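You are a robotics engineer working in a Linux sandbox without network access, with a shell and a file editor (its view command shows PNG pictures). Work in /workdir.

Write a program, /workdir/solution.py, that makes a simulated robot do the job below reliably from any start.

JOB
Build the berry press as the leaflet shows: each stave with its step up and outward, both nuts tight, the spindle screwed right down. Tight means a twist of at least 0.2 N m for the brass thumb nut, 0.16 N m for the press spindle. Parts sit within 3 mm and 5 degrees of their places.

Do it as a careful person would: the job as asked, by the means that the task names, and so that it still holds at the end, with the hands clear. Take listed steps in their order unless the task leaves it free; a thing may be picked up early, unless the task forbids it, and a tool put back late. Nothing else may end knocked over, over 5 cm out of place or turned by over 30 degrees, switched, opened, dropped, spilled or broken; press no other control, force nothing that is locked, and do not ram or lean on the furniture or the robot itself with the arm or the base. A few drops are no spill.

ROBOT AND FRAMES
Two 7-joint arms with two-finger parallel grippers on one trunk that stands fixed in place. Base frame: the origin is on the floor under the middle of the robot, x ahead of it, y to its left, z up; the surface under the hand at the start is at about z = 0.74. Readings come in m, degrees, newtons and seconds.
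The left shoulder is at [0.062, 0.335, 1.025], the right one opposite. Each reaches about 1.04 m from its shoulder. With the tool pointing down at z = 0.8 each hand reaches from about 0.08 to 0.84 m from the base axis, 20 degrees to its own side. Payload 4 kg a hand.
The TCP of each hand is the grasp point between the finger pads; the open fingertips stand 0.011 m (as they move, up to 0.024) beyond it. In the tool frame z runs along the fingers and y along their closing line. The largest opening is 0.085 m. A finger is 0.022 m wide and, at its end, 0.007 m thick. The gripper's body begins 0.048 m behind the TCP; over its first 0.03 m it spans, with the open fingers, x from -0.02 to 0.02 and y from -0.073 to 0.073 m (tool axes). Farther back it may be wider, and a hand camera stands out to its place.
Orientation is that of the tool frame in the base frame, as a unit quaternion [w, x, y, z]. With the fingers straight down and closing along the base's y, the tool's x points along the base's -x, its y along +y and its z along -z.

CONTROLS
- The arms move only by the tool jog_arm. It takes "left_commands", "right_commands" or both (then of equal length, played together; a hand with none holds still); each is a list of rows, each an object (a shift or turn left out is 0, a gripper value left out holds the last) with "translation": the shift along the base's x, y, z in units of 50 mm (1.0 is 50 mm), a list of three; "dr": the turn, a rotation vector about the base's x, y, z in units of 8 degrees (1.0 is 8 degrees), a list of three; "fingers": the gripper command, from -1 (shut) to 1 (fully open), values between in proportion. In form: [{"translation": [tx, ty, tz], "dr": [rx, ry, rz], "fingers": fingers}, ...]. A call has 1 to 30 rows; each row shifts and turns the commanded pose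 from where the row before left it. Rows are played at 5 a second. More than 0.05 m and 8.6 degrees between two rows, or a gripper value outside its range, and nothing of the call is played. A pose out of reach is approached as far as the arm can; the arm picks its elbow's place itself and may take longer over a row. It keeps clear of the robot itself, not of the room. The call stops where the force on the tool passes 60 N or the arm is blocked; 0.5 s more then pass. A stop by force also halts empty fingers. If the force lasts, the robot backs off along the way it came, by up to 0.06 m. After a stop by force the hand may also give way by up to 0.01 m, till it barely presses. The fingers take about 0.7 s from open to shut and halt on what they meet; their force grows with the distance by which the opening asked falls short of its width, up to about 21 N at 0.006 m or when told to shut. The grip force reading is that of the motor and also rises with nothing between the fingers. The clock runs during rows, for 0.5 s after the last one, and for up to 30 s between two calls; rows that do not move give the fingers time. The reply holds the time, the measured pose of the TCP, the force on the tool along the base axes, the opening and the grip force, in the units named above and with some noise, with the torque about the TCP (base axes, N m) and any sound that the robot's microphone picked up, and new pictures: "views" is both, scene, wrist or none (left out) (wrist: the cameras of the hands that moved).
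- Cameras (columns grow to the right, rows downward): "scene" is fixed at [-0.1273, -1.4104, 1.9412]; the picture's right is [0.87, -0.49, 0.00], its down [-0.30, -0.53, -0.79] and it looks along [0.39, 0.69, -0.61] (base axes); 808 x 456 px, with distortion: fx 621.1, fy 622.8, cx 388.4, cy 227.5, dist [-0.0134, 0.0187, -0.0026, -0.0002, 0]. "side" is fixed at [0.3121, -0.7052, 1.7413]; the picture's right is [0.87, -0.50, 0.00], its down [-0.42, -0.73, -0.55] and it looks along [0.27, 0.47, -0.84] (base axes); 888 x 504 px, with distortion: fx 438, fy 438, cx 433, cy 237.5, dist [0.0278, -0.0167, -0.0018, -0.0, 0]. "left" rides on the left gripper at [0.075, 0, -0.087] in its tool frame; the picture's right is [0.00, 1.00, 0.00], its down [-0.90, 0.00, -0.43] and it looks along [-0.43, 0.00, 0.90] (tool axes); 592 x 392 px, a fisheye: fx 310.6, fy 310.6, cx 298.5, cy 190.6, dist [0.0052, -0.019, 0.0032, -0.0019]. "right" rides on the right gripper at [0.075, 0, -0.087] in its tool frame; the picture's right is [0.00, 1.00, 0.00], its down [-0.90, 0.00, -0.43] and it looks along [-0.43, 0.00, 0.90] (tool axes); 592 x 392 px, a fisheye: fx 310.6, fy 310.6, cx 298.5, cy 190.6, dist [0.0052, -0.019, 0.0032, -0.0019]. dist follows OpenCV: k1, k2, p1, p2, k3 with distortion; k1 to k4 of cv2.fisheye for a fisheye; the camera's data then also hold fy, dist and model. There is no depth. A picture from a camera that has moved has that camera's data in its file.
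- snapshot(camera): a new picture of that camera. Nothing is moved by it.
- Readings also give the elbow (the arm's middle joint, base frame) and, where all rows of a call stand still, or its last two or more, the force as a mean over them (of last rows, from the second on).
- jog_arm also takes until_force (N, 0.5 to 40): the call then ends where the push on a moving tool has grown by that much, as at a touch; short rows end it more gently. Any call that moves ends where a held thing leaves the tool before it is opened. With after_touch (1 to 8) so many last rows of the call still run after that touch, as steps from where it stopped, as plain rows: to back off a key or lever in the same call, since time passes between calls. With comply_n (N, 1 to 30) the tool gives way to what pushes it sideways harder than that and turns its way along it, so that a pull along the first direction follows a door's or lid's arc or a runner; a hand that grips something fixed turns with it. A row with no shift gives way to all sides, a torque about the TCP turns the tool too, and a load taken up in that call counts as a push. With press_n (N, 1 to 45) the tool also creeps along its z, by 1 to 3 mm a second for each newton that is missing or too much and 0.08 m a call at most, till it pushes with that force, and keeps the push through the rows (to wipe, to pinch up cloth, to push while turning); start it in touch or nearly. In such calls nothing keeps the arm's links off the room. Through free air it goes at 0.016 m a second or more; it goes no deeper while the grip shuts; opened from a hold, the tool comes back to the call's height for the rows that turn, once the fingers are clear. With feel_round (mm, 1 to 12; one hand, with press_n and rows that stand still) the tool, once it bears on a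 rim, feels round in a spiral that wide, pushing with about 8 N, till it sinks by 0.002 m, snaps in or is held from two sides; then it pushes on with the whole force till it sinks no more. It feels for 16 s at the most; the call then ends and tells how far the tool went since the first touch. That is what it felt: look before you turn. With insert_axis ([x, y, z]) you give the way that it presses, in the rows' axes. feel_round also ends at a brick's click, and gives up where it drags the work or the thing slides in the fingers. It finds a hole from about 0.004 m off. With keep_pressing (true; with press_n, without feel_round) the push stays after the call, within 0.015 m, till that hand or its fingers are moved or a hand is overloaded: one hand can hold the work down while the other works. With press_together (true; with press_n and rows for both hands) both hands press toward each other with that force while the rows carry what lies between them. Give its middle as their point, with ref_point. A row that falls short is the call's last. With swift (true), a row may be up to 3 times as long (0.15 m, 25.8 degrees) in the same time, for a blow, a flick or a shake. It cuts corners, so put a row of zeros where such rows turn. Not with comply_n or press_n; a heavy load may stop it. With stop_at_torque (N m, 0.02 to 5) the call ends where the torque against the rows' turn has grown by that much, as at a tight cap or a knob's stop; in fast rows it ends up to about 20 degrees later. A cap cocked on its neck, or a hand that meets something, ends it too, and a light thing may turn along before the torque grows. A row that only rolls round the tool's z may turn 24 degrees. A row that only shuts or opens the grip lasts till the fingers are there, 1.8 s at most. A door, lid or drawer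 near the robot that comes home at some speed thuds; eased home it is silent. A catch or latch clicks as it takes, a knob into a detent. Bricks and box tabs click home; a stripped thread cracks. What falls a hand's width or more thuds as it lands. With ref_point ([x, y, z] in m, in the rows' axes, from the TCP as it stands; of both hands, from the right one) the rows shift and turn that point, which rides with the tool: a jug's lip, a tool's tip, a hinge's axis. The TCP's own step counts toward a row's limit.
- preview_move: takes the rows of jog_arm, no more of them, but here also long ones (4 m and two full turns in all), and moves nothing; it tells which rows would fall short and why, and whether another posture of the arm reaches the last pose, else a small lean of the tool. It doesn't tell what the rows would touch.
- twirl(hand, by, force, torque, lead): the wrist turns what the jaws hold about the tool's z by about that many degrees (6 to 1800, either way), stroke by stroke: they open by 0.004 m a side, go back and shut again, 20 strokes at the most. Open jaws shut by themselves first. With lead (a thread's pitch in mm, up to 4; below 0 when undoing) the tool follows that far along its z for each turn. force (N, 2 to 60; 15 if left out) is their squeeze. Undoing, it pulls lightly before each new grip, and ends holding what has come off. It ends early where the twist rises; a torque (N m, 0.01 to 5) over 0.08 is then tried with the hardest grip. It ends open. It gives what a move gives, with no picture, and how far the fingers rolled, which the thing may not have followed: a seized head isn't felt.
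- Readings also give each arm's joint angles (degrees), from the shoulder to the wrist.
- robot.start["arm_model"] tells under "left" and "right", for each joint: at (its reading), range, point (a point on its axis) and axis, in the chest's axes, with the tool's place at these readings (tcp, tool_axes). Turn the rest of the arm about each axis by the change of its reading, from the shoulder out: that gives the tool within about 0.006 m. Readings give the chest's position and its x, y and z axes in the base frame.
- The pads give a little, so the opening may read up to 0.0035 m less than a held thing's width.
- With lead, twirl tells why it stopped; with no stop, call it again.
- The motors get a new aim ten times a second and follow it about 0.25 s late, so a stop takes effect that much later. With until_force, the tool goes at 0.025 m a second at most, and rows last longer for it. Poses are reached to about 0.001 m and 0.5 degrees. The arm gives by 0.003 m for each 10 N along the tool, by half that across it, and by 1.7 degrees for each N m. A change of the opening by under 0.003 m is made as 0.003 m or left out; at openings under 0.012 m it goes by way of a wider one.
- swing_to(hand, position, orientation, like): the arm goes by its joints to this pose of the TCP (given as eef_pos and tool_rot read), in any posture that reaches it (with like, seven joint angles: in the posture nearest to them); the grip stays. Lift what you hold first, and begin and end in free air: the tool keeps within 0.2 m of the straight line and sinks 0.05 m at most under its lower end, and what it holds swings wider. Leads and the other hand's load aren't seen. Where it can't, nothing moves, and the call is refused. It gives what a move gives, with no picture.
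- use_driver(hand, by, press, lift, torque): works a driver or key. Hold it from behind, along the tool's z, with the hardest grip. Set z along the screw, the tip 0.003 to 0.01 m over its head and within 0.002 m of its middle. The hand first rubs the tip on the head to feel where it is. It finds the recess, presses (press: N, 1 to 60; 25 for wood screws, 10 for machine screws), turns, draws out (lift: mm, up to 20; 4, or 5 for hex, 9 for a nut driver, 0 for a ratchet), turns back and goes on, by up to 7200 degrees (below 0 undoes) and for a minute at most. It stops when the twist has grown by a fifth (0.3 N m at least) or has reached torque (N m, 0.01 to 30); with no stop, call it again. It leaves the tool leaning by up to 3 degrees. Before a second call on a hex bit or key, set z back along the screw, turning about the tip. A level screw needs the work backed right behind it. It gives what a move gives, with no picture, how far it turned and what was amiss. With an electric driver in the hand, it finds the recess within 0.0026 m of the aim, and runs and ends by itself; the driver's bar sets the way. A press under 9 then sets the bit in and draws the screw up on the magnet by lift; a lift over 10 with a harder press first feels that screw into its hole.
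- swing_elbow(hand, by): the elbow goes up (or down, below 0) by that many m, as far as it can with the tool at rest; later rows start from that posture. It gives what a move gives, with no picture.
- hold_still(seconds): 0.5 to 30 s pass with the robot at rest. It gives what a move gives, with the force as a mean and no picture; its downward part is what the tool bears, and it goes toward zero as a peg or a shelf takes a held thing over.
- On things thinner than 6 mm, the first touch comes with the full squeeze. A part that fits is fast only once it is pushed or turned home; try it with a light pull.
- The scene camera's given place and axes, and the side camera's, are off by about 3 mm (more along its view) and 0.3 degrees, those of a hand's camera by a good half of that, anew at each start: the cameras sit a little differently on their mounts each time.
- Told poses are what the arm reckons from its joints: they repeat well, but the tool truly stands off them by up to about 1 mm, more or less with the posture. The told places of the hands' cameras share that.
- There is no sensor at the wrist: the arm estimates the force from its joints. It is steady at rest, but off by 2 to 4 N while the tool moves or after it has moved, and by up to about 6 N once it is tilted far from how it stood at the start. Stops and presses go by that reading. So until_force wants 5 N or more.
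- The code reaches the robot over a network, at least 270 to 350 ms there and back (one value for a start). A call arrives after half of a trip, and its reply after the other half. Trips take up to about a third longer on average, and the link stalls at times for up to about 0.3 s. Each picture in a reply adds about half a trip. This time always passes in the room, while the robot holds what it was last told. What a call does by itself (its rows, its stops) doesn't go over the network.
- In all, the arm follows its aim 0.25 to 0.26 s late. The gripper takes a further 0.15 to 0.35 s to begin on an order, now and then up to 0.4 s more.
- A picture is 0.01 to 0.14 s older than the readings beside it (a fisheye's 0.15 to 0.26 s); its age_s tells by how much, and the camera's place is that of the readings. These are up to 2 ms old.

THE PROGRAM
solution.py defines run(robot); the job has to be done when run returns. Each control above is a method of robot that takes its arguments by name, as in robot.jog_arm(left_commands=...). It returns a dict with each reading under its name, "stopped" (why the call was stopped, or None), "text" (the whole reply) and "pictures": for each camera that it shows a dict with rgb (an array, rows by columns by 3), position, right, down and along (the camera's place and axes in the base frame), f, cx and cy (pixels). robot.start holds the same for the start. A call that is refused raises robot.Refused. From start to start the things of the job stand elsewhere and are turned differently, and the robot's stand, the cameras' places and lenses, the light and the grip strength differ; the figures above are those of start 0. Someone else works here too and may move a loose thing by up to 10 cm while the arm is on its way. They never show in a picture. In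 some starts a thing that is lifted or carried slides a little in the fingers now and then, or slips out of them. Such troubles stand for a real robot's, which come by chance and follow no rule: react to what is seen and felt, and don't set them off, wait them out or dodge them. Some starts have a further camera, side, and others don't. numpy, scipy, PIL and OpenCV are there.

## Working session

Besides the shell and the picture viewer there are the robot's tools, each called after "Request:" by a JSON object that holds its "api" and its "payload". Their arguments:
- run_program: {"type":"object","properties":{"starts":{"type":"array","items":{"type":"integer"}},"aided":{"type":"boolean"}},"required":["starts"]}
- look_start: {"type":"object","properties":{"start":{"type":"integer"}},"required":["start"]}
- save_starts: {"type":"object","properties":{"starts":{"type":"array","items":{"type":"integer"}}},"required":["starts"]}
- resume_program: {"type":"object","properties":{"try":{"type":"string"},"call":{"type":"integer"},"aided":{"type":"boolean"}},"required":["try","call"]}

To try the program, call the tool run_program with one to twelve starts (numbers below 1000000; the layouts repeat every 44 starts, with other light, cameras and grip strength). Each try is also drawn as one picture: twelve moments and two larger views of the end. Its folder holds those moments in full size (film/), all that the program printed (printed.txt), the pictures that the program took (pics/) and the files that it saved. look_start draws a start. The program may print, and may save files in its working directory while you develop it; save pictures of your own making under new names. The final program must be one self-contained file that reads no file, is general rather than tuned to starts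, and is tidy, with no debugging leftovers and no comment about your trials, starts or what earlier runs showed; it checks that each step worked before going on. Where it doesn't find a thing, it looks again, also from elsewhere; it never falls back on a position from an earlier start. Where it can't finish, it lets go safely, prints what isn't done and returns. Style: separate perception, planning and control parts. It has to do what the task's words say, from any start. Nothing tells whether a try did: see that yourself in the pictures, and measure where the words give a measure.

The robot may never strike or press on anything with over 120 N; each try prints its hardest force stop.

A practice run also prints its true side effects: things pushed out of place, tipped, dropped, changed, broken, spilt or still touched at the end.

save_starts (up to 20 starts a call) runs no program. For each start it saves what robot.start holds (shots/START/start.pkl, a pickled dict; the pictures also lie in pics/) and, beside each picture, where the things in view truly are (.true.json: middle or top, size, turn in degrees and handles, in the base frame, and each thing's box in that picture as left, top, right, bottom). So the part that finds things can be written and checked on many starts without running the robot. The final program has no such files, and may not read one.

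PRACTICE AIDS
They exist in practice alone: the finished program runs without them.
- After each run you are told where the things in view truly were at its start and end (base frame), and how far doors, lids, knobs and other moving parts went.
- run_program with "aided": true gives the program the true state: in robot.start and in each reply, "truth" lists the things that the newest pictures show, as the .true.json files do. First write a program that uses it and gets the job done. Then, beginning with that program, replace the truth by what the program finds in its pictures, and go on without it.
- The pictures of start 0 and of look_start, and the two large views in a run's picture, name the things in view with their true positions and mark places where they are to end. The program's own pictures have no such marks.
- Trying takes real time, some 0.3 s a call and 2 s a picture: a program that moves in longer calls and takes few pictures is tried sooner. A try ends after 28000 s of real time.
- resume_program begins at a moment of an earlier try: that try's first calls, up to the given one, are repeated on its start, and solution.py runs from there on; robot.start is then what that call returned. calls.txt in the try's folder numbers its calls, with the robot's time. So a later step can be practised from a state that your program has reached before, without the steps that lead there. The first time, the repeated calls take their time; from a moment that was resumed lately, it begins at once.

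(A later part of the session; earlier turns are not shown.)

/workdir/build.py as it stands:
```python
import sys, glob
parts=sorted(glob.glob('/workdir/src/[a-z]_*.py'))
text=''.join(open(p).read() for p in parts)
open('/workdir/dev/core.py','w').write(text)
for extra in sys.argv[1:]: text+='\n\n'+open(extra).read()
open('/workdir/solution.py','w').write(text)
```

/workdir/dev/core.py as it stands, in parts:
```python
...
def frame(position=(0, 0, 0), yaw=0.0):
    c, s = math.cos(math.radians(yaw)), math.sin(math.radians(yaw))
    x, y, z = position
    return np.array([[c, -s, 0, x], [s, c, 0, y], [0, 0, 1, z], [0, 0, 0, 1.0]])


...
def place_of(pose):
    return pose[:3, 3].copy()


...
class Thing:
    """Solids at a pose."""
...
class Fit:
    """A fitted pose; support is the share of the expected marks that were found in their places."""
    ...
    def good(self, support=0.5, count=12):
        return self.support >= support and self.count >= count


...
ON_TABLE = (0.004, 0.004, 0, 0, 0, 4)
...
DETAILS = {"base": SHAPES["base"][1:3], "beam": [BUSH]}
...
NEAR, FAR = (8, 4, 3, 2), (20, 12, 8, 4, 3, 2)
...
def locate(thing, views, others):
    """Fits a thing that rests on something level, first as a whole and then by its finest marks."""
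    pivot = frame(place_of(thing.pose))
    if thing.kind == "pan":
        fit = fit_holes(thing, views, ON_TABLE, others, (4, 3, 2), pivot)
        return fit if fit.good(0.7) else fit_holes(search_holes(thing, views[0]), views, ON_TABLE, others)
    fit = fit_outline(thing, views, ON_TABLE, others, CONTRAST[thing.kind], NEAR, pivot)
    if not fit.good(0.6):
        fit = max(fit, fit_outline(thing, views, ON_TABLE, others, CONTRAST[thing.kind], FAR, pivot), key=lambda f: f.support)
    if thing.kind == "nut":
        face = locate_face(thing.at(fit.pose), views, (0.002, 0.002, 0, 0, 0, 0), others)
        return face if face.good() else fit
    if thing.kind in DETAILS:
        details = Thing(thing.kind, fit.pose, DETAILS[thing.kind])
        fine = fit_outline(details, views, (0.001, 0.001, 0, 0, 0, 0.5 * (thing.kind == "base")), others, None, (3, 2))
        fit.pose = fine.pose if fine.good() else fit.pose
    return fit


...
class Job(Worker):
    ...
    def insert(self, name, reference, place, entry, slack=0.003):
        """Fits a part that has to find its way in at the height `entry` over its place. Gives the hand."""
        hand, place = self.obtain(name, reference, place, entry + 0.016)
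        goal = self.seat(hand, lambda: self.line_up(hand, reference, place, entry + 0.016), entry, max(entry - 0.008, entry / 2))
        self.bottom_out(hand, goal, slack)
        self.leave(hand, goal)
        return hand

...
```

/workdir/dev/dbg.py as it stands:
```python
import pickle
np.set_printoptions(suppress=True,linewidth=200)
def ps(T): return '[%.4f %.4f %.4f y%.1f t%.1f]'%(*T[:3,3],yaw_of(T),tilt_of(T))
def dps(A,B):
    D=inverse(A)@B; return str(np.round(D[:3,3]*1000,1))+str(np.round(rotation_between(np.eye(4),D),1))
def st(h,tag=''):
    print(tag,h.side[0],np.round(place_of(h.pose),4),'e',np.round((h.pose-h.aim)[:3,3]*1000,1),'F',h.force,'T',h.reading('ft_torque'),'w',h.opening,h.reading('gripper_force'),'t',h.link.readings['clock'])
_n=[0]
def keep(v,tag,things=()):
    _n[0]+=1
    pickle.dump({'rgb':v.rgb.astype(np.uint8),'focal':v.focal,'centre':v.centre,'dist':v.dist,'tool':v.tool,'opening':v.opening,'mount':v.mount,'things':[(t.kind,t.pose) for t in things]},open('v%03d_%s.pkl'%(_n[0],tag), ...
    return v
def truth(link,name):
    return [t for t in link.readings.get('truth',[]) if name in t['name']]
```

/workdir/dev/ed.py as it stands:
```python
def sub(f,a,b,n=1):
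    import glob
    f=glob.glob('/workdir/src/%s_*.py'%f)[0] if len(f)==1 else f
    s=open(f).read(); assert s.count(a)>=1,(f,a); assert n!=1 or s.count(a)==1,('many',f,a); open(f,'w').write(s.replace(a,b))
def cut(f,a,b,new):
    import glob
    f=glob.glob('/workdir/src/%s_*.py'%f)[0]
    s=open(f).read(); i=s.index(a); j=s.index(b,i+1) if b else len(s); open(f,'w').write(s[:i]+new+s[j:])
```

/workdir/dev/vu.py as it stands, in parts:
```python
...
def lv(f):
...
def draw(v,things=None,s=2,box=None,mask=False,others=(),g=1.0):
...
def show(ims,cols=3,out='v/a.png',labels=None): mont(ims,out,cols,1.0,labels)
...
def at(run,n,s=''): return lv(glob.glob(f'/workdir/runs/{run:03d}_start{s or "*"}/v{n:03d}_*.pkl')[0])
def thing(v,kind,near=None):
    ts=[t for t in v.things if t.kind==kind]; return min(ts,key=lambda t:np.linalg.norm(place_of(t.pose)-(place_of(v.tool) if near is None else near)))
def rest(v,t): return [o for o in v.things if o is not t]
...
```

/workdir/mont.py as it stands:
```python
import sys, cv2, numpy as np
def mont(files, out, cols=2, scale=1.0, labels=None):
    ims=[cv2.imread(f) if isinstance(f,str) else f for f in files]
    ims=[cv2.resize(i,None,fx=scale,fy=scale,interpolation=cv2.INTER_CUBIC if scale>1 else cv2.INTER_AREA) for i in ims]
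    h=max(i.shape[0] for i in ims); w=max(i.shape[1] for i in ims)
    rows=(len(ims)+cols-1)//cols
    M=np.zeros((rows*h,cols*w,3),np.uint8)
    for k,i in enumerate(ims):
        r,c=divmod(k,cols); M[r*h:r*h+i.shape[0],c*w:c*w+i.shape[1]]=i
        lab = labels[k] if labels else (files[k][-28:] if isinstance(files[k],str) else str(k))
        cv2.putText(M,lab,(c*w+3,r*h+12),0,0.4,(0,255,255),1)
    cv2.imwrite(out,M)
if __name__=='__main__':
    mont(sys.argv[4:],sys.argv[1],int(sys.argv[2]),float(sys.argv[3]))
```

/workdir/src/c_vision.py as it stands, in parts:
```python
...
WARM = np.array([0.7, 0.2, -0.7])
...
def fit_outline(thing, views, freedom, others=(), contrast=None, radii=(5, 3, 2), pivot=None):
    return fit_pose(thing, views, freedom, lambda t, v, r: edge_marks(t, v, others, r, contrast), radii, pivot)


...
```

```bash
cd /workdir; cat src/f_control.py; cat src/b_shapes.py; cat dev/h/full.py; cat dev/vu.py; cat dev/rep.sh
```

```text
# =====================================================================================
# Control
# =====================================================================================

ROW_SHIFT, ROW_TURN, MAX_ROWS = 0.05, 8.0, 30
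BRISK, STEADY, SLOW, CREEP = 0.04, 0.02, 0.006, 0.002


def quaternion(pose):
    x, y, z, w = Rotation.from_matrix(pose[:3, :3]).as_quat()
    return [float(w), float(x), float(y), float(z)]


def rows_along(start, poses):
    """Rows through the poses and the pose where they end. The robot reads three decimals,
    so each row makes up for the rounding of the one before."""
    rows, now = [], start
    for pose in poses:
        shift = np.round((pose[:3, 3] - now[:3, 3]) / ROW_SHIFT, 3)
        turn = np.round(rotation_between(now, pose) / ROW_TURN, 3)
        rows.append({"translation": shift.tolist(), "dr": turn.tolist()})
        now = frame(now[:3, 3] + shift * ROW_SHIFT) @ turned(turn * ROW_TURN) @ frame(-now[:3, 3]) @ now
    return rows, now


def finger_row(opening):
    return {"fingers": float(np.clip(2 * opening / MAX_OPENING - 1, -1, 1))}


class Link:
    """The robot and its latest readings."""

    def __init__(self, robot):
        self.robot, self.readings = robot, robot.start

    def call(self, control, **arguments):
        try:
            reply = getattr(self.robot, control)(**arguments)
        except self.robot.Refused as refusal:
            raise Trouble(f"{control} was refused: {refusal}") from None
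        if "left_eef_pos" in reply:
            self.readings = reply
        return reply


class Hand:
    """One arm with its gripper and camera.

    `aim` is the pose that it was last told; `load` is the thing that it holds, in the tool frame.
    """

    def __init__(self, link, side):
        self.link, self.side = link, side
        self.aim = self.pose
        self.mount = np.eye(4)
        self.load, self.load_name, self.grip = None, None, None

    def reading(self, name):
        return self.link.readings[f"{self.side}_{name}"]

    @property
    def pose(self):
        w, x, y, z = self.reading("tool_rot")
        pose = frame(self.reading("eef_pos"))
        pose[:3, :3] = Rotation.from_quat([x, y, z, w]).as_matrix()
        return pose

    @property
    def opening(self):
        return self.reading("grip_width")

    @property
    def force(self):
        return np.array(self.reading("wrist_force"))

    @property
    def body(self):
        """The gripper with its load, in the tool frame."""
        return joined(gripper(np.eye(4), self.opening), *([self.load] if self.load else []))

    @property
    def carried(self):
        """The load where it is in the room."""
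        return self.load.at(self.pose @ self.load.pose)

    def pose_for(self, goal):
        """The tool's pose that brings the load to this goal."""
        return goal @ inverse(self.load.pose)

    def spans(self, width):
        """Whether the shut fingers have something of this width between them."""
        return max(0.0012, width - 0.004) < self.opening < width + 0.003

    @property
    def empty(self):
        """Whether the shut fingers have met each other."""
        return self.opening < 0.0012

    def play(self, rows, **options):
        return self.link.call("jog_arm", **{f"{self.side}_commands": rows}, **options)

    def follow(self, poses, **options):
        """Goes through the poses, one row each. Gives the reason if the arm stopped early."""
        for first in range(0, len(poses), MAX_ROWS):
            rows, end = rows_along(self.aim, poses[first:first + MAX_ROWS])
            reply = self.play(rows, **options)
            self.aim = self.pose if reply["stopped"] or "press_n" in options else end
            if reply["stopped"]:
                return reply["stopped"]
        return None

    def go(self, *targets, pace=BRISK, **options):
        """Moves in straight lines from target to target."""
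        poses, start = [], self.aim
        for target in targets:
            poses += line_between(self.side, start, target, pace)
            start = target
        return self.follow(poses, **options)

    def move(self, *targets, pace=BRISK):
        """Moves through free air, and makes sure that the hand arrives."""
        for _ in range(2):
            start = self.aim
            stopped = self.go(*targets, pace=pace)
            if stopped:
                raise Trouble(f"the {self.side} hand {stopped}")
            miss = place_of(self.pose) - place_of(self.aim)
            if np.linalg.norm(miss) < 0.0035 and np.linalg.norm(rotation_between(self.pose, self.aim)) < 2:
                self.aim = shifted(self.aim, miss * 0.5 * (gap(start, self.aim) > 0.1))
                return
            self.aim, targets = self.pose, targets[-1:]
        raise Trouble(f"the {self.side} hand falls short of its aim")

    def settle(self, target, point=(0, 0, 0), tolerance=0.0004, span=0.0):
        """Trims the aim till a point in the tool frame, and all within a level `span` of it,
        is at the place that it has at `target`."""
        for _ in range(4):
            here = apply(self.pose, point)
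            miss, turn = here - apply(target, point), rotation_between(target, self.pose)[2] * (span > 0)
            if np.linalg.norm(miss * (1, 1, 0.4)) + span * abs(math.radians(turn)) < tolerance:
                return
            self.go(frame(here - miss * (0.9, 0.9, 0.6), -0.9 * turn) @ frame(-here) @ self.aim)

    def touch(self, way, force=6.0, pace=CREEP):
        """Shifts the hand by `way` or till it meets something. True if it did."""
        start, along = self.aim, unit(np.asarray(way, float))
        stopped = self.go(shifted(start, way), pace=pace, until_force=force)
        if stopped and "row's line" in stopped:
            self.aim = shifted(start, along * (along @ (place_of(self.pose) - place_of(start))))
        return bool(stopped)

    def swing(self, target):
        """Takes the arm to the target in a posture with the elbow up and the wrist unwound."""
        self.link.call("swing_to", hand=self.side, position=place_of(target).tolist(),
                       orientation=quaternion(target), like=easy_joints(self.side, target))
        self.aim = target

    def roll(self, by, pace, pitch=0.0, **options):
        """Rolls the tool clockwise, following a thread of this pitch. Gives the reason if it stopped early."""
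        angles = np.linspace(0, by, math.ceil(abs(by) / pace) + 1)[1:]
        return self.follow([self.aim @ frame((0, 0, pitch * angle / 360), angle) for angle in angles], **options)

    def twirl(self, by, pitch, torque):
        """Screws a nut on, stroke by stroke, and unwinds the open hand. True if the twist has risen to the torque."""
        reply = self.link.call("twirl", hand=self.side, by=float(by), lead=1000 * pitch, torque=torque)
        self.aim = self.pose
        self.roll(self.reading("joint angles")[6] * (-1 if self.side == "left" else 1), 20)
        return "torque" in (reply["stopped"] or "")

    def twist(self):
        """The torque about the vertical that the tool feels at rest."""
        return self.rest(4)[f"{self.side}_ft_torque"][2]

    def rest(self, rows=2, **options):
        return self.play([{}] * rows, **options)

    def set_opening(self, opening):
        self.play([finger_row(opening)])

    def look(self):
        reply = self.rest(views="wrist")
        return View(reply["pictures"][self.side], place_of(self.pose), self.opening, self.mount)


# Each part's origin lies in the middle of its underside. The x axis points to the base's two
# close pins, along the pan's spout, to the side of a stave that has the step, and along the beam.
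TABLE_Z = 0.74
BASE_TOP, PIN_HEIGHT = 0.028, 0.012
ROD_Y, THREAD_TOP, ROD_TOP = 0.1, 0.181, 0.192
PAN_RADIUS, PAN_WALL, PAN_HEIGHT, PAN_PLATE = 0.066, 0.004, 0.03, 0.022
SLOT_RADIUS, SLOT_FLOOR = 0.044, 0.004
STAVE_STEP, STAVE_LENGTH, TAB_MIDDLE = 0.075, 0.095, -0.0025
HOOP_RADIUS, HOOP_WALL, HOOP_HEIGHT = 0.0505, 0.004, 0.016
STAMP_HEIGHT = 0.097
POST_HEIGHT = 0.124
BEAM_HEIGHT = 0.022
NUT_HEIGHT = 0.016
BLOCK_HEIGHT = 0.036
SHAFT_LENGTH, BAR_Z, BAR_LENGTH, SPINDLE_LENGTH = 0.06, 0.0695, 0.055, 0.079

PINS = [(0.0706, -0.0135), (0.0706, 0.0135), (-0.051, -0.051), (-0.051, 0.051)]
PAN_HOLES = np.vstack([ring(r, PAN_PLATE, n, 90) for r, n in ((0.0084, 6), (0.0175, 12), (0.0266, 18))])
PAN_SLOTS = [frame(yaw=36 * k) @ frame((SLOT_RADIUS, 0, SLOT_FLOOR)) for k in range(10)]
RACK_SLOTS = [frame((x, y, 0.005)) for x in (0.026, -0.026) for y in (-0.084, -0.042, 0, 0.042, 0.084)]
ALONG_X = turned((0, 90, 0))
ALONG_Y = turned((-90, 0, 0))

SHAPES = {
    "base": [Box((-0.08, 0.08), (-0.125, 0.125), (0.004, BASE_TOP - 0.0035), "wood")]
    + [Tube(0.004, (BASE_TOP, ROD_TOP - 0.001), "steel", pose=frame((0, y, 0))) for y in (-ROD_Y, ROD_Y)]
    + [Tube(0.004, (BASE_TOP, BASE_TOP + PIN_HEIGHT), pose=frame((x, y, 0))) for x, y in PINS],
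    "pan": [Tube(PAN_RADIUS, (0, PAN_HEIGHT), "enamel", bore=PAN_RADIUS - PAN_WALL),
            Tube(0.053, (0, PAN_PLATE)),
            Tube(0.0055, (PAN_RADIUS, 0.098), "white", pose=frame((0, 0, 0.012)) @ ALONG_X)],
    "stave": [Box((-0.006, 0.006), (-0.01, 0.01), (0, STAVE_STEP), "pale"),
              Box((-0.006, 0.001), (-0.01, 0.01), (STAVE_STEP, STAVE_LENGTH - 0.003), "pale"),
              Box((-0.006, -0.002), (-0.01, 0.01), (STAVE_LENGTH - 0.003, STAVE_LENGTH), "pale")],
    "hoop": [Tube(HOOP_RADIUS, (0, HOOP_HEIGHT), "green", bore=HOOP_RADIUS - HOOP_WALL)],
    "stamp": [Tube(0.036, (0, 0.012), "wood"), Tube(0.014, (0.012, STAMP_HEIGHT), "wood")],
    "post": [Tube(0.015, (0, POST_HEIGHT), "wood", bore=0.005)],
    "beam": [Box((-0.12, 0.12), (-0.017, 0.017), (0, BEAM_HEIGHT), "green")],
    "nut": [Tube(0.013, (0, NUT_HEIGHT), "brass", bore=0.004)],
    "spindle": [Tube(0.006, (0, SHAFT_LENGTH), "steel"), Tube(0.0095, (SHAFT_LENGTH, SPINDLE_LENGTH), "steel"),
                Tube(0.0068, (-BAR_LENGTH / 2, BAR_LENGTH / 2), "black", pose=frame((0, 0, BAR_Z)) @ ALONG_Y)],
    "rack": [Box((-0.047, 0.047), (-0.106, 0.106), (0, 0.022), "dark")],
    "block": [Box((-0.0315, 0.0315), (-0.0315, 0.0315), (0, BLOCK_HEIGHT), "dark")],
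    "leaflet": [Box((0, 0.3), (-0.21, 0.21), (-0.003, 0), "white", pose=turned((0, -60.5, 0))),
                Box((0.15, 0.152), (-0.21, 0.21), (0, 0.26)), Box((0, 0.18), (-0.21, 0.21), (0, 0.002))],
}

# How each kind can rest on something level, with its middle over the origin; the usual way comes first.
REST_POSES = {kind: [np.eye(4)] for kind in SHAPES}
REST_POSES["stave"] = [frame((0, 0, height)) @ ALONG_X @ frame((0, 0, -STAVE_LENGTH / 2), roll)
                       for roll, height in ((180, 0.006), (0, 0.006), (90, 0.01), (-90, 0.01))] + [np.eye(4)]
REST_POSES["post"].append(frame((-POST_HEIGHT / 2, 0, 0.015)) @ ALONG_X)
REST_POSES["stamp"].append(frame((-0.04, 0, 0.0377)) @ turned((0, 104.5, 0)))
REST_POSES["spindle"] = [frame((-0.04, 0, 0.006)) @ turned((0, 86.7, 0))]

BUSH = Tube(0.0125, (BEAM_HEIGHT, BEAM_HEIGHT + 0.0001), "brass", bore=0.006)
NUT_FACE = Tube(0.0122, (NUT_HEIGHT - 0.0001, NUT_HEIGHT), "brass", bore=0.005)
BEAM_HOLES = np.array([(-ROD_Y, 0, 0), (ROD_Y, 0, 0)])
RODS = [frame((0, y, 0)) for y in (ROD_Y, -ROD_Y)]
NUT_PITCH, SPINDLE_PITCH = 0.00125, 0.005
MAX_OPENING = 0.085


def filled_rack(pose):
    return joined(Thing("rack", pose), *(Thing("stave", pose @ slot) for slot in RACK_SLOTS))


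def turns_of(pose, kind):
    """The poses in which a part looks and works just as at `pose`."""
    yaws = {"pan": (0,), "stave": (0,), "beam": (0, 180)}.get(kind, range(0, 360, 30))
    return [pose @ frame(yaw=yaw) for yaw in yaws]


def fingertip(opening):
    """How far the fingertips stand beyond the TCP; they swing forward as they shut."""
    return math.sqrt(0.0575 ** 2 - (opening / 2 - 0.0057) ** 2) - 0.033


def gripper(pose, opening):
    return Thing("gripper", pose, gripper_solids(round(opening, 3)))


@functools.lru_cache(maxsize=None)
def gripper_solids(opening):
    """The hand in its tool frame; the first nine solids are those that its camera sees."""
    def link(start, end, half_width):
        dy, dz = end[0] - start[0], end[1] - start[1]
        place = frame((0, *start)) @ turned((-math.degrees(math.atan2(dy, dz)), 0, 0))
        return Box((-half_width, half_width), (-0.006, 0.006), (-0.005, math.hypot(dy, dz) + 0.005), pose=place)

    tip, pad = fingertip(opening), opening / 2
    crank = 0.8 * (1 - opening / MAX_OPENING)
    knuckle = (0.0306 + 0.0315 * math.cos(crank) + 0.0041 * math.sin(crank),
               -0.0835 + 0.0315 * math.sin(crank) - 0.0041 * math.cos(crank))
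    solids = []
    for s in (-1, 1):
        solids += [Box((-0.011, 0.011), (s * pad, s * (pad + 0.0075)), (tip - 0.04, tip)),
                   link((s * 0.0132, -0.0775), (s * (pad + 0.0075), tip - 0.0445), 0.0195),
                   link((s * (pad + 0.0075), tip - 0.0445), (s * (pad + 0.0255), tip - 0.051), 0.0135),
                   link((s * knuckle[0], knuckle[1]), (s * (pad + 0.0255), tip - 0.051), 0.0145)]
    solids += [Box((-0.02, 0.02), (-0.04, 0.04), (-0.1, -0.066)),
               Tube(0.0385, (-0.145, -0.095)),
               Box((-0.058, -0.03), (-0.018, 0.018), (-0.118, -0.08)),
               Box((0.062, 0.098), (-0.016, 0.016), (-0.115, -0.081)),
               Box((0.03, 0.077), (-0.046, 0.046), (-0.162, -0.14)),
               Tube(0.047, (-0.35, -0.145))]
    return solids
import traceback
RESUME=None; LAST=99
fit_pose=_fit
def _wrap(name):
    f=globals()[name]
    def g(thing,views,*a,**k):
        r=f(thing,views,*a,**k); log(name,thing.kind,len(views),dps(thing.pose,r.pose),'%.2f'%r.support,r.count,'<'+sys._getframe(1).f_code.co_name); return r
    globals()[name]=g
import sys
for _n_ in ('locate','locate_held','locate_on_axis','locate_hanging'): _wrap(_n_)
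_pr=presence
def presence(t,*a):
    r=_pr(t,*a); log('presence',t.kind,'%.2f'%r); return r
_cal=calibrate_mount
def calibrate_mount(*a):
    m,p=_cal(*a); log('mount',dps(np.eye(4),m),ps(p)); return m,p
_take=Worker.close_on
def close_on(self,hand,name,grip):
    log('grip',name,hand.side,ps(hand.aim),'lean%.0f'%(180-tilt_of(hand.aim))); _take(self,hand,name,grip); log('opening',hand.opening)
Worker.close_on=close_on
_tw=Hand.twirl
def twirl(self,by,*a):
    r=_tw(self,by,*a); log('twirl',round(by),r,{k:v for k,v in brief(self.link.readings).items()}); return r
Hand.twirl=twirl
_ts=Hand.twist
def twist(self):
    r=_ts(self); log('twist',r); return r
Hand.twist=twist
_up=Scene.update
def update(self,survey):
    old={n:t.pose for n,t in self.things.items()}; _up(self,survey)
    log('survey',' '.join('%s%s'%(n,ps(t.pose)) for n,t in self.things.items() if (n not in old and 'stave' not in n) or (n in old and gap(old[n],t.pose)>0.001)),'MISSING',[n for n in LOOSE if n not in self.things])
Scene.update=update
_ti=Trouble.__init__
def _init(self,*a):
    Exception.__init__(self,*a); log('TROUBLE',*a,'<',' '.join(f.name for f in traceback.extract_stack()[-6:-1]))
Trouble.__init__=_init
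_ji=Job.__init__
def _jinit(self,robot):
    _ji(self,robot); JOB[0]=self
    if RESUME: restore(self,*RESUME)
Job.__init__=_jinit
_steps=Job.steps
def _mk(job,k,title,step):
    def go():
        log('== step',k,title); step(); truths(job); save(job,str(k))
    return go
def _jsteps(self):
    return [(t,_mk(self,k,t,s)) for k,(t,s) in enumerate(_steps(self)) if (not RESUME or k>int(RESUME[1])) and k<=LAST]
Job.steps=_jsteps

def truths(job):
    if 'truth' not in job.link.robot.start: return
    T=job.link.call('snapshot',camera='scene').get('truth',[])
    log('TRUTH',[(t['name'],t.get('centre'),t.get('yaw'),t.get('tilt')) for t in T])
import sys; sys.path.insert(0,'/workdir/dev'); sys.path.insert(0,'/workdir')
from core import *
import core, glob, pickle, json, os
from mont import mont
exec(open('/workdir/dev/dbg.py').read())
def lv(f):
    d=pickle.load(open(f,'rb'))
    if 'reading' in d:
        r=d['reading']; side=min(('left','right'),key=lambda s:np.linalg.norm(np.array(r[s+'_eef_pos'])-d['position']))
        w,x,y,z=r[side+'_tool_rot']; T=frame(r[side+'_eef_pos']); T[:3,:3]=Rotation.from_quat([x,y,z,w]).as_matrix()
        return View(d,T[:3,3],r[side+'_grip_width'])
    v=View.__new__(View); v.__dict__.update(d); v.rgb=v.rgb.astype(np.float32); v._free=None
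    if 'told' in d: v.tool[:3,:3]=d['told'][:3,:3]@CAMERA[:3,:3].T
    v.things=[Thing(k,p) for k,p in d['things'] if k in SHAPES]; v.name=f
    for k,val in getattr(View,'DEFAULTS',{}).items(): v.__dict__.setdefault(k,val)
    return v
def sv(s,side):
    r=pickle.load(open(f'/workdir/shots/{s}/start.pkl','rb'))
    w,x,y,z=r[side+'_tool_rot']; T=frame(r[side+'_eef_pos']); T[:3,:3]=Rotation.from_quat([x,y,z,w]).as_matrix()
    return View(r['pictures'][side],T[:3,3],r[side+'_grip_width'])
def draw(v,things=None,s=2,box=None,mask=False,others=(),g=1.0):
    things=getattr(v,'things',[]) if things is None else things
    im=(255*(v.rgb[:,:,::-1]/255)**g).astype(np.uint8)
    im=cv2.resize(im,None,fx=s,fy=s,interpolation=cv2.INTER_CUBIC)
    if mask:
        m=cv2.resize(v.free,None,fx=s,fy=s)>0.5; e=m^cv2.erode(m.astype(np.uint8),np.ones((3,3))).astype(bool); im[e]=(255,255,0)
    for t in things:
        P,_=visible_outline(t,v,others)
        if t.kind=='pan': P=np.vstack([P,apply(t.pose,PAN_HOLES)])
        for u in (v.project(P)+0.5)*s-0.5: cv2.circle(im,(int(round(u[0]*8)),int(round(u[1]*8))),5,(255,0,255),-1,cv2.LINE_AA,3)
    if box is not None:
        if np.ndim(box[0])==1:
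            c=v.project(np.array(box[0])); w=box[1]; h=box[2] if len(box)>2 else w; box=(c[0]-w,c[1]-h,c[0]+w,c[1]+h)
        x0,y0=int(box[0]*s),int(box[1]*s); W,H=int((box[2]-box[0])*s),int((box[3]-box[1])*s); B=1500
        im=cv2.copyMakeBorder(im,B,B,B,B,0)[y0+B:y0+B+H,x0+B:x0+B+W]
    return im
def show(ims,cols=3,out='v/a.png',labels=None): mont(ims,out,cols,1.0,labels)
def ortho(v,pose,half,res,z=0.0,hy=None):
    hy=half if hy is None else hy
    xs=np.arange(-half,half,res)+res/2; ys=np.arange(-hy,hy,res)+res/2
    X,Y=np.meshgrid(xs,-ys); P=apply(pose,np.stack([X,Y,np.full_like(X,z)],-1))
    u=v.project(P).astype(np.float32)
    return cv2.remap(v.rgb[:,:,::-1].astype(np.uint8),u,None,cv2.INTER_CUBIC)
def grid(im,half,res,step=0.01,hy=None):
    im=im.copy(); hy=half if hy is None else hy
    for x in np.arange(-int(half/step),int(half/step)+1)*step:
        for y in np.arange(-int(hy/step),int(hy/step)+1)*step:
            cv2.circle(im,(int(round(((x+half)/res-0.5)*8)),int(round(((hy-y)/res-0.5)*8))),8,(255,0,255) if (x or y) else (0,0,255),-1,cv2.LINE_AA,3)
    return im
def fl(run,pat): return sorted(glob.glob(f'/workdir/runs/{run:03d}_*/v*{pat}*.pkl'))
os.chdir('/workdir')
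def survey(s,run=None):
    d=sorted(glob.glob(f'/workdir/runs/{run or "03[89]"}_start{s}'))[-1]
    return [lv(f) for f in sorted(glob.glob(d+'/v*.pkl'))[:8]]
STARTS=[0,7,3,8,11,15,20,22,27,30,1,2,4,6]
def mosaic(vs,things=(),res=0.003,table=None):
    xs=np.arange(1.05,0.2,-res); ys=np.arange(0.8,-0.9,-res)
    X,Y=np.meshgrid(xs,ys,indexing='ij'); P=np.stack([X,Y,np.full_like(X,0.755)],-1)
    best=np.zeros(X.shape); im=np.zeros(X.shape+(3,))
    for v in vs:
        u=v.project(P); w=v.sample(v.free,u)/np.linalg.norm(P-v.eye,axis=-1); m=w>best; im[m]=v.sample(v.rgb,u)[m]; best[m]=w[m]
    im=np.ascontiguousarray(im[:,:,::-1].astype(np.uint8))
    px=lambda p:np.round(np.stack([(0.8-p[...,1])/res,(1.05-p[...,0])/res],-1)).astype(np.int32)
    for t in things:
        for s in t.solids: cv2.polylines(im,[cv2.convexHull(px(apply(t.pose@s.pose,s.surface(0.005))))],True,(255,0,255),1)
        if t.kind!='stave': cv2.putText(im,t.kind[:3],tuple(int(a) for a in px(place_of(t.pose))+(6,-6)),0,0.35,(0,255,255),1)
    if table is not None: cv2.polylines(im,[px(table)],True,(0,0,255),1)
    return im
def at(run,n,s=''): return lv(glob.glob(f'/workdir/runs/{run:03d}_start{s or "*"}/v{n:03d}_*.pkl')[0])
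def thing(v,kind,near=None):
    ts=[t for t in v.things if t.kind==kind]; return min(ts,key=lambda t:np.linalg.norm(place_of(t.pose)-(place_of(v.tool) if near is None else near)))
def rest(v,t): return [o for o in v.things if o is not t]
def sviews(run,s,n):
    """views of the survey that ended at call n"""
    fs=[f for f in sorted(glob.glob(f'/workdir/runs/{run:03d}_start{s}/v*.pkl'),key=lambda f:int(os.path.basename(f)[1:].split('_')[0])) if n-26<int(os.path.basename(f)[1:].split('_')[0])<=n]
    return [lv(f) for f in fs][-10:]
#!/bin/bash
for d in /workdir/runs/$(printf %03d $1)_start${2:-*}; do echo "#### $(basename $d) $(grep saved $d/log.txt | tail -1)"; grep -E "TROUBLE|STOP|SOUND|MISSING \['|Error" $d/log.txt | grep -v "twirl the twist\|torque grew" | sed 's/< .*persist//; s/; the commanded pose is now the measured one//' | cut -c1-${W:-150} | head -${N:-25}; done
```

```bash
cd /workdir; sed -n 1,175p src/c_vision.py; grep -n "^def \|^class \|    def " src/a_geometry.py | tr '\n' ';' | cut -c1-2500
```

```text
# =====================================================================================
# Perception
# =====================================================================================

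CAMERA = frame((0.075, 0, -0.087)) @ turned((0, -25.5, 0)) @ frame(yaw=90)
WARM = np.array([0.7, 0.2, -0.7])
GREEN = np.array([-0.55, 0.6, -0.55])
BRIGHT = np.array([0.58, 0.58, 0.58])


class View:
    """One picture of a hand's fisheye camera, with the hand's pose at that moment."""

    def __init__(self, picture, tcp, opening, mount=np.eye(4)):
        self.rgb = np.asarray(picture["rgb"], np.float32)
        self.focal = np.array([picture["f"], picture.get("fy", picture["f"])])
        self.centre = np.array([picture["cx"], picture["cy"]])
        self.dist = np.asarray(picture["dist"], float)
        u, _, vt = np.linalg.svd(np.array([picture["right"], picture["down"], picture["along"]]).T)
        self.tool = frame(tcp)
        self.tool[:3, :3] = u @ vt @ CAMERA[:3, :3].T
        self.opening, self.mount = opening, mount
        self._free = None

    @property
    def pose(self):
        return self.tool @ CAMERA @ self.mount

    @property
    def eye(self):
        return place_of(self.pose)

    def _stretch(self, angle):
        square = angle * angle
        k = self.dist
        return 1 + square * (k[0] + square * (k[1] + square * (k[2] + square * k[3])))

    def project(self, points, pose=None):
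        q = apply(inverse(self.pose if pose is None else pose), points)
        r = np.maximum(np.hypot(q[..., 0], q[..., 1]), 1e-12)
        angle = np.minimum(np.arctan2(r, q[..., 2]), 1.4)
        return q[..., :2] * (angle * self._stretch(angle) / r)[..., None] * self.focal + self.centre

    def rays(self, pixels):
        flat = (np.asarray(pixels, float) - self.centre) / self.focal
        r = np.maximum(np.linalg.norm(flat, axis=-1), 1e-12)
        angle = r
        for _ in range(6):
            angle = r / self._stretch(np.minimum(angle, 1.4))
        local = np.concatenate([flat * (np.sin(angle) / r)[..., None], np.cos(angle)[..., None]], axis=-1)
        return local @ self.pose[:3, :3].T

    def on_level(self, pixels, z):
        rays = self.rays(pixels)
        return self.eye + rays * ((z - self.eye[2]) / np.minimum(rays[..., 2], -1e-3))[..., None]

    @property
    def free(self):
        """1 where the picture shows the room, 0 on the own fingers and beyond the lens."""
        if self._free is None:
            height, width = self.rgb.shape[:2]
            covered = np.ones((height, width), np.uint8)
            cv2.circle(covered, tuple(int(c) for c in self.centre), int(1.04 * self.focal[0]), 0, -1)
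            solids = gripper(self.tool, self.opening).solids
            for group in (solids[:1], solids[1:4], solids[4:5], solids[5:8]):
                self.blot(covered, np.vstack([apply(self.tool @ s.pose, s.surface(0.02)) for s in group]))
            covered[int(self.centre[1] + 0.53 * self.focal[1]):] = 1
            self._free = 1 - cv2.dilate(covered, np.ones((5, 5), np.uint8)).astype(np.float32)
        return self._free

    def silhouette(self, thing):
        covered = np.zeros(self.rgb.shape[:2], np.uint8)
        for solid in thing.solids:
            self.blot(covered, apply(thing.pose @ solid.pose, solid.surface(0.01)))
        return cv2.dilate(covered, np.ones((3, 3), np.uint8))

    def blot(self, mask, points):
        """Marks the convex hull of these points in a mask of the picture's size."""
        cv2.fillConvexPoly(mask, cv2.convexHull(np.round(self.project(points)).astype(np.int32)), 1)

    @staticmethod
    def sample(image, pixels):
        """The image at these pixels; zero beyond its borders."""
        pixels = np.asarray(pixels, np.float32)
        count = pixels[..., 0].size
        grid = np.zeros((max(1, -(-count // 1024)) * 1024, 2), np.float32)
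        grid[:count] = pixels.reshape(-1, 2)
        values = cv2.remap(image, grid.reshape(-1, 1024, 2), None, cv2.INTER_LINEAR)
        return values.reshape(-1, *image.shape[2:])[:count].reshape(pixels.shape[:-1] + image.shape[2:])

    def shows(self, points, things=()):
        """Which of the points are in the picture and hidden by none of the things."""
        seen = self.sample(self.free, self.project(points)) > 0.99
        sight = points - self.eye
        short = 1 - 0.001 / np.linalg.norm(sight, axis=1)
        for thing in things:
            seen &= thing.entries(self.eye, sight).min(axis=0) > short
        return seen


def nudge(step):
    """A small change of pose from three shifts and a rotation vector."""
    return frame(step[:3]) @ turned(step[3:])


def visible_outline(thing, view, others):
    """Points on the thing's silhouette in this view, with their image normals pointing inward."""
    spacing = max(0.0012, 0.007 * np.linalg.norm(place_of(thing.pose) - view.eye))
    points, normals = [np.zeros((0, 3))], [np.zeros((0, 2))]
    for solid in thing.solids:
        place = thing.pose @ solid.pose
        rows = solid.outline(apply(inverse(place), view.eye), spacing) if solid.paint else []
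        if not len(rows):
            continue
        point = apply(place, rows[:, 0])
        tangent, inward = rows[:, 1] @ place[:3, :3].T, rows[:, 2] @ place[:3, :3].T
        keep = view.shows(point - 0.0002 * inward, [thing, *others])
        behind = thing.entries(view.eye, point - 0.0006 * inward - view.eye)
        for other, entry in zip(thing.solids, behind):
            if other is not solid and other.paint == solid.paint:
                keep &= ~np.isfinite(entry)
        pixel = view.project(point)
        along = unit(view.project(point + 1e-4 * tangent) - pixel)
        normal = np.stack([-along[:, 1], along[:, 0]], axis=1)
        normal *= np.where(np.sum(normal * (view.project(point + 1e-4 * inward) - pixel), axis=1) < 0, -1, 1)[:, None]
        points.append(point[keep])
        normals.append(normal[keep])
    return np.vstack(points), np.vstack(normals)


def find_edges(view, pixels, normals, radius, contrast):
    """The strongest colour step along each normal: its offset in pixels and its strength."""
    offsets = np.arange(-radius - 1.5, radius + 1.75, 0.5)
    line = pixels[:, None] + offsets[None, :, None] * normals[:, None]
    along = np.stack([normals[:, 1], -normals[:, 0]], axis=1)[:, None]
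    profile = sum(view.sample(view.rgb, line + t * along) for t in (-1, 0, 1)) / 3
    change = profile[:, 4:] + profile[:, 3:-1] - profile[:, 1:-3] - profile[:, :-4]
    strength = np.linalg.norm(change, axis=2) / 2
    if contrast is not None:
        strength *= np.clip(3 * (change @ contrast) / (2 * strength + 1e-6), 0, 1)
    free = view.sample(view.free, line) > 0.99
    strength *= free[:, 4:] & free[:, :-4]
    offsets = offsets[2:-2]
    inner = strength[:, 1:-1]
    peaks = inner * ((inner >= strength[:, :-2]) & (inner > strength[:, 2:]))
    best = np.argmax(np.sqrt(peaks) * np.exp(-0.3 * (offsets[1:-1] / radius) ** 2), axis=1)
    rows = np.arange(len(pixels))
    a, b, c = strength[rows, best], strength[rows, best + 1], strength[rows, best + 2]
    fine = np.clip(0.5 * (a - c) / np.minimum(a - 2 * b + c, -1e-6), -0.5, 0.5)
    return offsets[best + 1] + 0.5 * fine, peaks[rows, best]


def spot_map(view, size, place):
    """How much each pixel looks like the middle of a dark spot of this size near the place."""
    sigma = max(0.9, 0.3 * view.focal[0] * size / np.linalg.norm(place - view.eye))
    grey = np.log(view.rgb.mean(axis=2) + 8)
    return cv2.GaussianBlur(grey, (0, 0), 2.2 * sigma) - cv2.GaussianBlur(grey, (0, 0), sigma)


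def find_spots(view, points, size, radius):
    """The pixel of a dark spot of this size near each point, and how distinct it is."""
    depth = spot_map(view, size, points.mean(axis=0))
    span = np.arange(-radius - 1, radius + 2)
    window = np.round(view.project(points))[:, None, None] + np.stack(np.meshgrid(span, span), axis=-1)
    values = view.sample(depth, window)
    rows = np.arange(len(points))
    i, j = np.unravel_index(values[:, 1:-1, 1:-1].reshape(len(points), -1).argmax(axis=1), (len(span) - 2,) * 2)
    i, j = i + 1, j + 1
    top = values[rows, i, j]
    fine, is_peak = [], np.ones(len(points), bool)
    for a, c in ((values[rows, i, j - 1], values[rows, i, j + 1]), (values[rows, i - 1, j], values[rows, i + 1, j])):
        fine.append(np.clip(0.5 * (a - c) / np.minimum(a - 2 * top + c, -1e-6), -0.5, 0.5))
        is_peak &= (top >= a) & (top >= c)
26:class Trouble(Exception):;30:def frame(position=(0, 0, 0), yaw=0.0):;36:def turned(rotation_vector):;42:def shifted(pose, by):;46:def raised(pose, by):;50:def inverse(pose):;57:def apply(pose, points):;61:def backed(pose, by):;66:def place_of(pose):;70:def yaw_of(pose):;74:def tilt_of(pose):;78:def rotation_between(start, end):;82:def gap(a, b):;87:def wrap(angle, period=360.0):;91:def heading(yaw):;95:def bearing(vector):;99:def unit(vectors):;103:def ring(radius, z, count, first=0.0):;108:def steps(low, high, spacing):;112:def ramp(values, low, high):;116:def inset(corners, points):;125:def blend(start, end, share):;131:def _slab(origin, direction, half):;137:def _barrel(origin, direction, radius):;144:class Box:;147:    def __init__(self, xs, ys, zs, paint=None, pose=np.eye(4)):;153:    def distance(self, points):;157:    def entry(self, origin, directions):;164:    def surface(self, spacing):;169:    def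 outline(self, eye, spacing):;185:class Tube:;188:    def __init__(self, radius, zs, paint=None, bore=0.0, pose=np.eye(4)):;193:    def distance(self, points):;199:    def entry(self, origin, directions):;209:    def surface(self, spacing):;216:    def outline(self, eye, spacing):;239:class Thing:;242:    def __init__(self, kind, pose, solids=None):;246:    def at(self, pose):;249:    def distance(self, points):;252:    def entries(self, eye, directions):;260:    def surface(self, spacing=0.008):;264:def joined(main, *more):;
```

```bash
cd /workdir; cat dev/det.py; grep -v TRUTH runs/056_start4/log.txt | cut -c1-260 | head -20
```

```text
from vu import *
import time
TR=pickle.load(open('dev/truth.pkl','rb')); NM={'base':'press base','pan':'juice pan','hoop':'green hoop','stamp':'press stamp','post':'press post','stave':'basket stave'}
def err(s,t):
    if t.kind not in NM: return ''
    c=apply(t.pose,(0.016 if t.kind=='pan' else 0,0,0))[:2]; x=min([x for x in TR[s] if x['name']==NM[t.kind]],key=lambda x:np.linalg.norm(c-x['centre'][:2]))
    return '(%.0f%s)'%(1000*np.linalg.norm(c-x['centre'][:2]),',%.0f'%wrap(yaw_of(t.pose)-x['yaw']+90) if t.kind in('base','pan','stave') else '')
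ims=[]; ALL={}
for s in [int(a) for a in sys.argv[1:]] or STARTS:
    t=time.time(); vs=survey(s); S=Survey(vs); out=[]; th=[]
    for kind in ('base','leaflet','rack','pan','beam','hoop','stamp','block','post','post','spindle','nut','nut'):
        S.log=[]; x=S.find(kind,th); out.append('%s %s%s'%(kind[:3],' '.join(S.log[:2]).replace('0.','.'),err(s,x) if x else 'NONE'))
        if x is None: continue
        new=[x]+([Thing('stave',x.pose@sl) for sl in RACK_SLOTS] if kind=='rack' else [])
        if kind=='rack': out.append(err(s,new[1]))
        for n in new: S.discount(n); th.append(n)
    print(s,' '.join(out),'%.0fs'%(time.time()-t)); ims.append(mosaic(vs,th,table=S.table)); ALL[s]=([(t.kind,t.pose) for t in th],S.table)
if not sys.argv[1:]: pickle.dump(ALL,open('dev/scenes.pkl','wb'))
show(ims[-12:],3)
[0] == step 0 finding the parts
[28] survey base[0.5727 -0.1552 0.7400 y-96.5 t0.0] leaflet[0.7362 -0.2116 0.7400 y1.0 t0.0] rack[0.6055 -0.4180 0.7400 y-172.6 t0.0] pan[0.6074 0.0911 0.7400 y127.8 t0.0] beam[0.3899 -0.1419 0.7400 y97.3 t0.0] hoop[0.5377 0.3141 0.7400 y1.4 t0.0] stamp[0.3691
[37] mount [1.  0.3 2. ][-0.   0.1  0. ] [0.6051 0.0906 0.7400 y128.0 t0.0]
[38] saved 0 clock 118.9 real 194
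[38] == step 1 placing the base
[43] locate base 2 [ 1.2 -1.7  0. ][0.  0.  0.2] 0.67 1107 <measure
[46] locate beam 1 [1.5 3.6 0. ][ 0.   0.  -0.2] 0.81 350 <measure
[49] touch [  0.   0. -22.] False went -21.8 [0.3841 -0.1159 0.7659 y-82.5 t179.8] [ 1.2 -0.9 -0.7]
[49] grip beam left [0.3828 -0.1156 0.7662 y-82.8 t180.0] lean0
[50] opening 0.0339
[52] locate_held beam 1 [-0.1  0.7  0. ][-0.1  0.6 -0.3] 0.93 176 <measure_load
[54] locate_held beam 1 [ 0.2  0.3 -0.9][-0.  -0.7 -0.1] 0.93 176 <measure_load
[56] touch [ -0.  -0. -25.] True went -15.8 [0.4312 0.4228 0.7391 y-150.2 t0.1] [ 1.6 -0.9 -1.6]
[61] locate base 1 [-0.1 -0.2  0. ][0.  0.  0.1] 0.57 642 <measure
[67] touch [  2.3  -5.2 -21.3] False went -21.1 [0.4711 -0.1453 0.9115 y-66.4 t165.2] [-0.1 -0.7  1.5]
[74] touch [  5.2   2.3 -21.3] False went -20.9 [0.6707 -0.1667 0.9115 y24.0 t165.0] [-0.2 -0.8  1.8]
[82] saved 1 clock 211.4 real 231
[82] == step 2 the pan
[88] locate base 2 [-1.6  1.9  0. ][ 0.   0.  -0.3] 0.38 1083 <measure
[88] TROUBLE the base is not seen where it was < go fit_pan insert obtain measure
```

```bash
cd /workdir/dev; python3 ../build.py >/dev/null; cat > t1.py <<'E'
from vu import *
ims=[]
vs=[lv(f) for f in sorted(glob.glob('runs/056_start4/v08[4-8]_*.pkl'))]
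print([v.name for v in vs])
b=thing(vs[-1],'base'); 
for c in (WARM,None):
    f=fit_outline(b,vs,ON_TABLE,rest(vs[-1],b),c,NEAR,frame(place_of(b.pose))); print(dps(b.pose,f.pose),f.support,f.count)
f=locate(b,vs,rest(vs[-1],b))
d=Thing('base',f.pose,DETAILS['base']); g=fit_outline(d,vs,(0.001,0.001,0,0,0,0.5),rest(vs[-1],b),None,(3,2)); print(g.support,g.count)
show([draw(v,[b.at(f.pose)],1.3) for v in vs],2)
E
cd /workdir; sed -n 175,235p src/c_vision.py; cd dev; python3 t1.py
```

```text
        is_peak &= (top >= a) & (top >= c)
    return window[rows, i, j] + np.stack(fine, axis=1), top * is_peak


class Fit:
    """A fitted pose; support is the share of the expected marks that were found in their places."""

    def __init__(self, pose, support, count):
        self.pose, self.support, self.count = pose, support, count

    def good(self, support=0.5, count=12):
        return self.support >= support and self.count >= count


def edge_marks(thing, view, others, radius, contrast):
    points, normals = visible_outline(thing, view, others)
    if not len(points):
        return points, normals, normals, np.zeros(0)
    pixels = view.project(points)
    offset, strength = find_edges(view, pixels, normals, radius, contrast)
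    return points, pixels + offset[:, None] * normals, normals, np.clip((strength - 6) / 18, 0, 1)


def spot_marks(thing, view, others, radius, spots, size):
    points = apply(thing.pose, spots)
    points = points[view.shows(points + 0.0005 * thing.pose[:3, 2], [thing, *others])]
    if not len(points):
        return points, np.zeros((0, 2)), np.zeros((0, 2)), np.zeros(0)
    pixels, depth = find_spots(view, points, size, int(math.ceil(radius)))
    normals = np.repeat(np.eye(2), len(points), axis=0)
    return np.tile(points, (2, 1)), np.tile(pixels, (2, 1)), normals, np.tile(np.clip((depth - 0.015) / 0.03, 0, 1), 2)


def fit_pose(thing, views, freedom, marks, radii=(5, 3, 2), pivot=None):
    """Moves the thing till its marks lie where the pictures show them.

    `marks(thing, view, radius)` gives points, the pixels found for them, the directions in
    which these count, and weights. `freedom` is how far the thing may be expected to shift
    and turn, along and about the axes of `pivot`.
    """
    pivot = thing.pose if pivot is None else pivot
    freedom, back = np.array(freedom, float), inverse(pivot)
    free, state = np.flatnonzero(freedom), np.zeros(6)
    support, count = 0.0, 0

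    def motion(values):
        return pivot @ nudge(values * freedom) @ back

    for radius in radii:
        now = motion(state)
        found = [marks(thing.at(now @ thing.pose), view, radius) for view in views]
        weights = np.concatenate([f[3] for f in found])
        count = len(weights)
        if count < 4:
            break

        def misses(values):
            move = motion(values) @ inverse(now)
            return np.concatenate([np.sum((view.project(apply(move, points)) - pixels) * normals, axis=1)
                                   for view, (points, pixels, normals, _) in zip(views, found)])

['runs/056_start4/v086_r.pkl', 'runs/056_start4/v088_r.pkl']
[-1.3  2.2  0. ][ 0.   0.  -0.2] 0.38227146814404434 1083
[-1.6  2.1  0. ][ 0.   0.  -0.3] 0.5844875346260388 1083
0.6956521739130435 552
```

View /workdir/v/a.png

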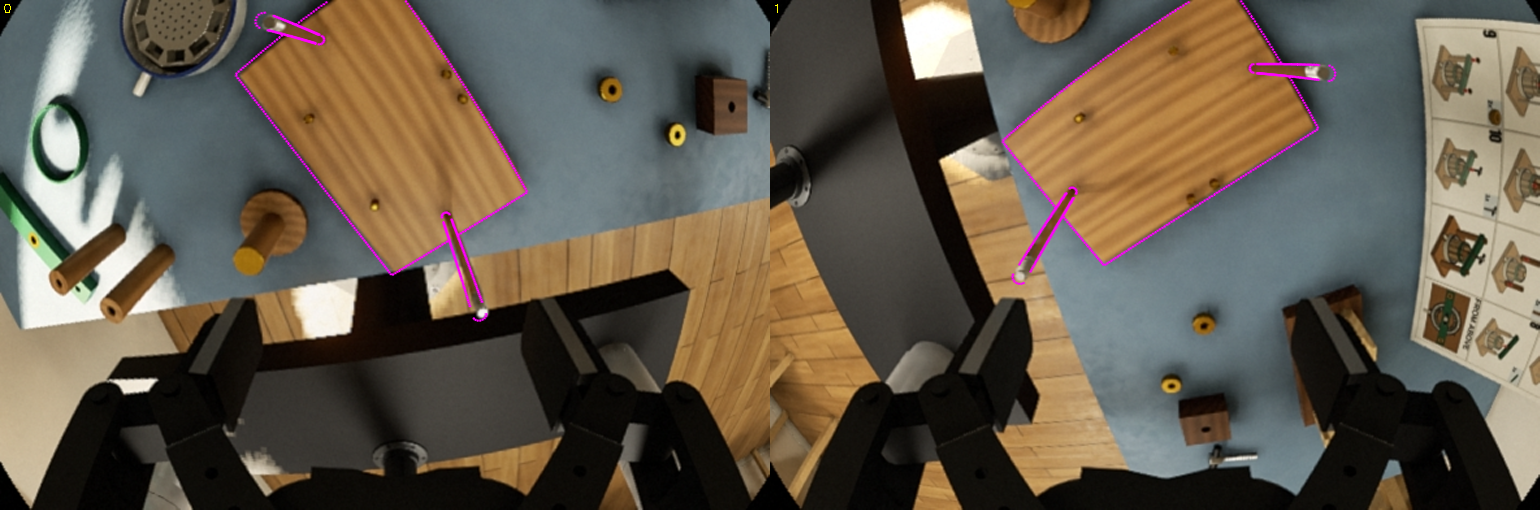

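```bash
cd /workdir; python3 - <<'E'
import sys; sys.path.insert(0,'dev')
from ed import *
sub('d','''        fit.pose = fine.pose if fine.good() else fit.pose
    return fit''','''        return Fit(fine.pose, (fit.support + fine.support) / 2, fit.count) if fine.good() else fit
    return fit''')
E
for d in runs/049_* runs/056_*; do grep -v TRUTH $d/log.txt | awk -v d=$(basename $d) '/\] grip /{g=$0} /left the tool/ && /STOP/{print d, "|", substr(g,1,80), "|", substr($0,1,220)}' ; done; grep -h "left the tool" runs/056_start8/log.txt | head -3 | cut -c1-300
```

```text
049_start2 | [585] grip beam right [0.4954 -0.5010 0.7664 y0.2 t180.0] lean0 | [587] STOP jog_arm stopped in row 3 (right hand): the held thing left the tool; the commanded pose is now the measured one
049_start2 | [658] grip nut 1 left [0.4021 -0.1384 0.7664 y-62.9 t180.0] lean0 | [660] STOP jog_arm stopped in row 3 (left hand): the held thing left the tool; the commanded pose is now the measured one
049_start2 | [749] grip nut 2 right [0.4988 -0.1738 0.7668 y30.0 t180.0] lean0 | [753] STOP jog_arm stopped in row 5 (right hand): the held thing left the tool; the commanded pose is now the measured one
049_start2 | [794] grip nut 2 right [0.5008 -0.1787 0.7664 y29.9 t180.0] lean0 | [796] STOP jog_arm stopped in row 3 (right hand): the held thing left the tool; the commanded pose is now the measured one
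056_start11 | [292] grip stave 2 right [0.6426 -0.3551 0.8477 y121.5 t180.0] lean0 | [295] STOP jog_arm stopped in row 11 (right hand): the held thing left the tool; the commanded pose is now the measured one
056_start22 | [52] grip pan left [0.6783 0.1168 0.7726 y19.7 t150.0] lean30 | [56] STOP jog_arm stopped in row 6 (left hand): the held thing left the tool; the commanded pose is now the measured one
056_start22 | [575] grip stave 10 right [0.7289 -0.5423 0.8339 y-19.8 t165.0] lean15 | [578] STOP jog_arm stopped in row 9 (right hand): the held thing left the tool; the commanded pose is now the measured one
056_start22 | [692] grip stave 10 right [0.4745 -0.4807 0.8433 y-89.0 t180.0] lean0 | [696] STOP jog_arm stopped in row 15 (right hand): the held thing left the tool; the commanded pose is now the measured one
056_start27 | [153] grip stave 5 right [0.6440 -0.4784 0.8464 y61.0 t180.0] lean0 | [156] STOP jog_arm stopped in row 12 (right hand): the held thing left the tool; the commanded pose is now the measured one
056_start27 | [350] grip stave 9 right [0.7091 -0.4660 0.8477 y-117.3 t180.0] lean0 | [353] STOP jog_arm stopped in row 17 (right hand): the held thing left the tool; the commanded pose is now the measured one
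056_start8 | [89] grip pan left [0.6392 0.1249 0.7739 y18.2 t150.0] lean30 | [91] STOP jog_arm stopped in row 3 (left hand): the held thing left the tool; the commanded pose is now the measured one
[91] STOP jog_arm stopped in row 3 (left hand): the held thing left the tool; the commanded pose is now the measured one
[91] TROUBLE the left hand stopped in row 3 (left hand): the held thing left the tool; the commanded pose is now the measured one < fit_pan insert obtain take move
```

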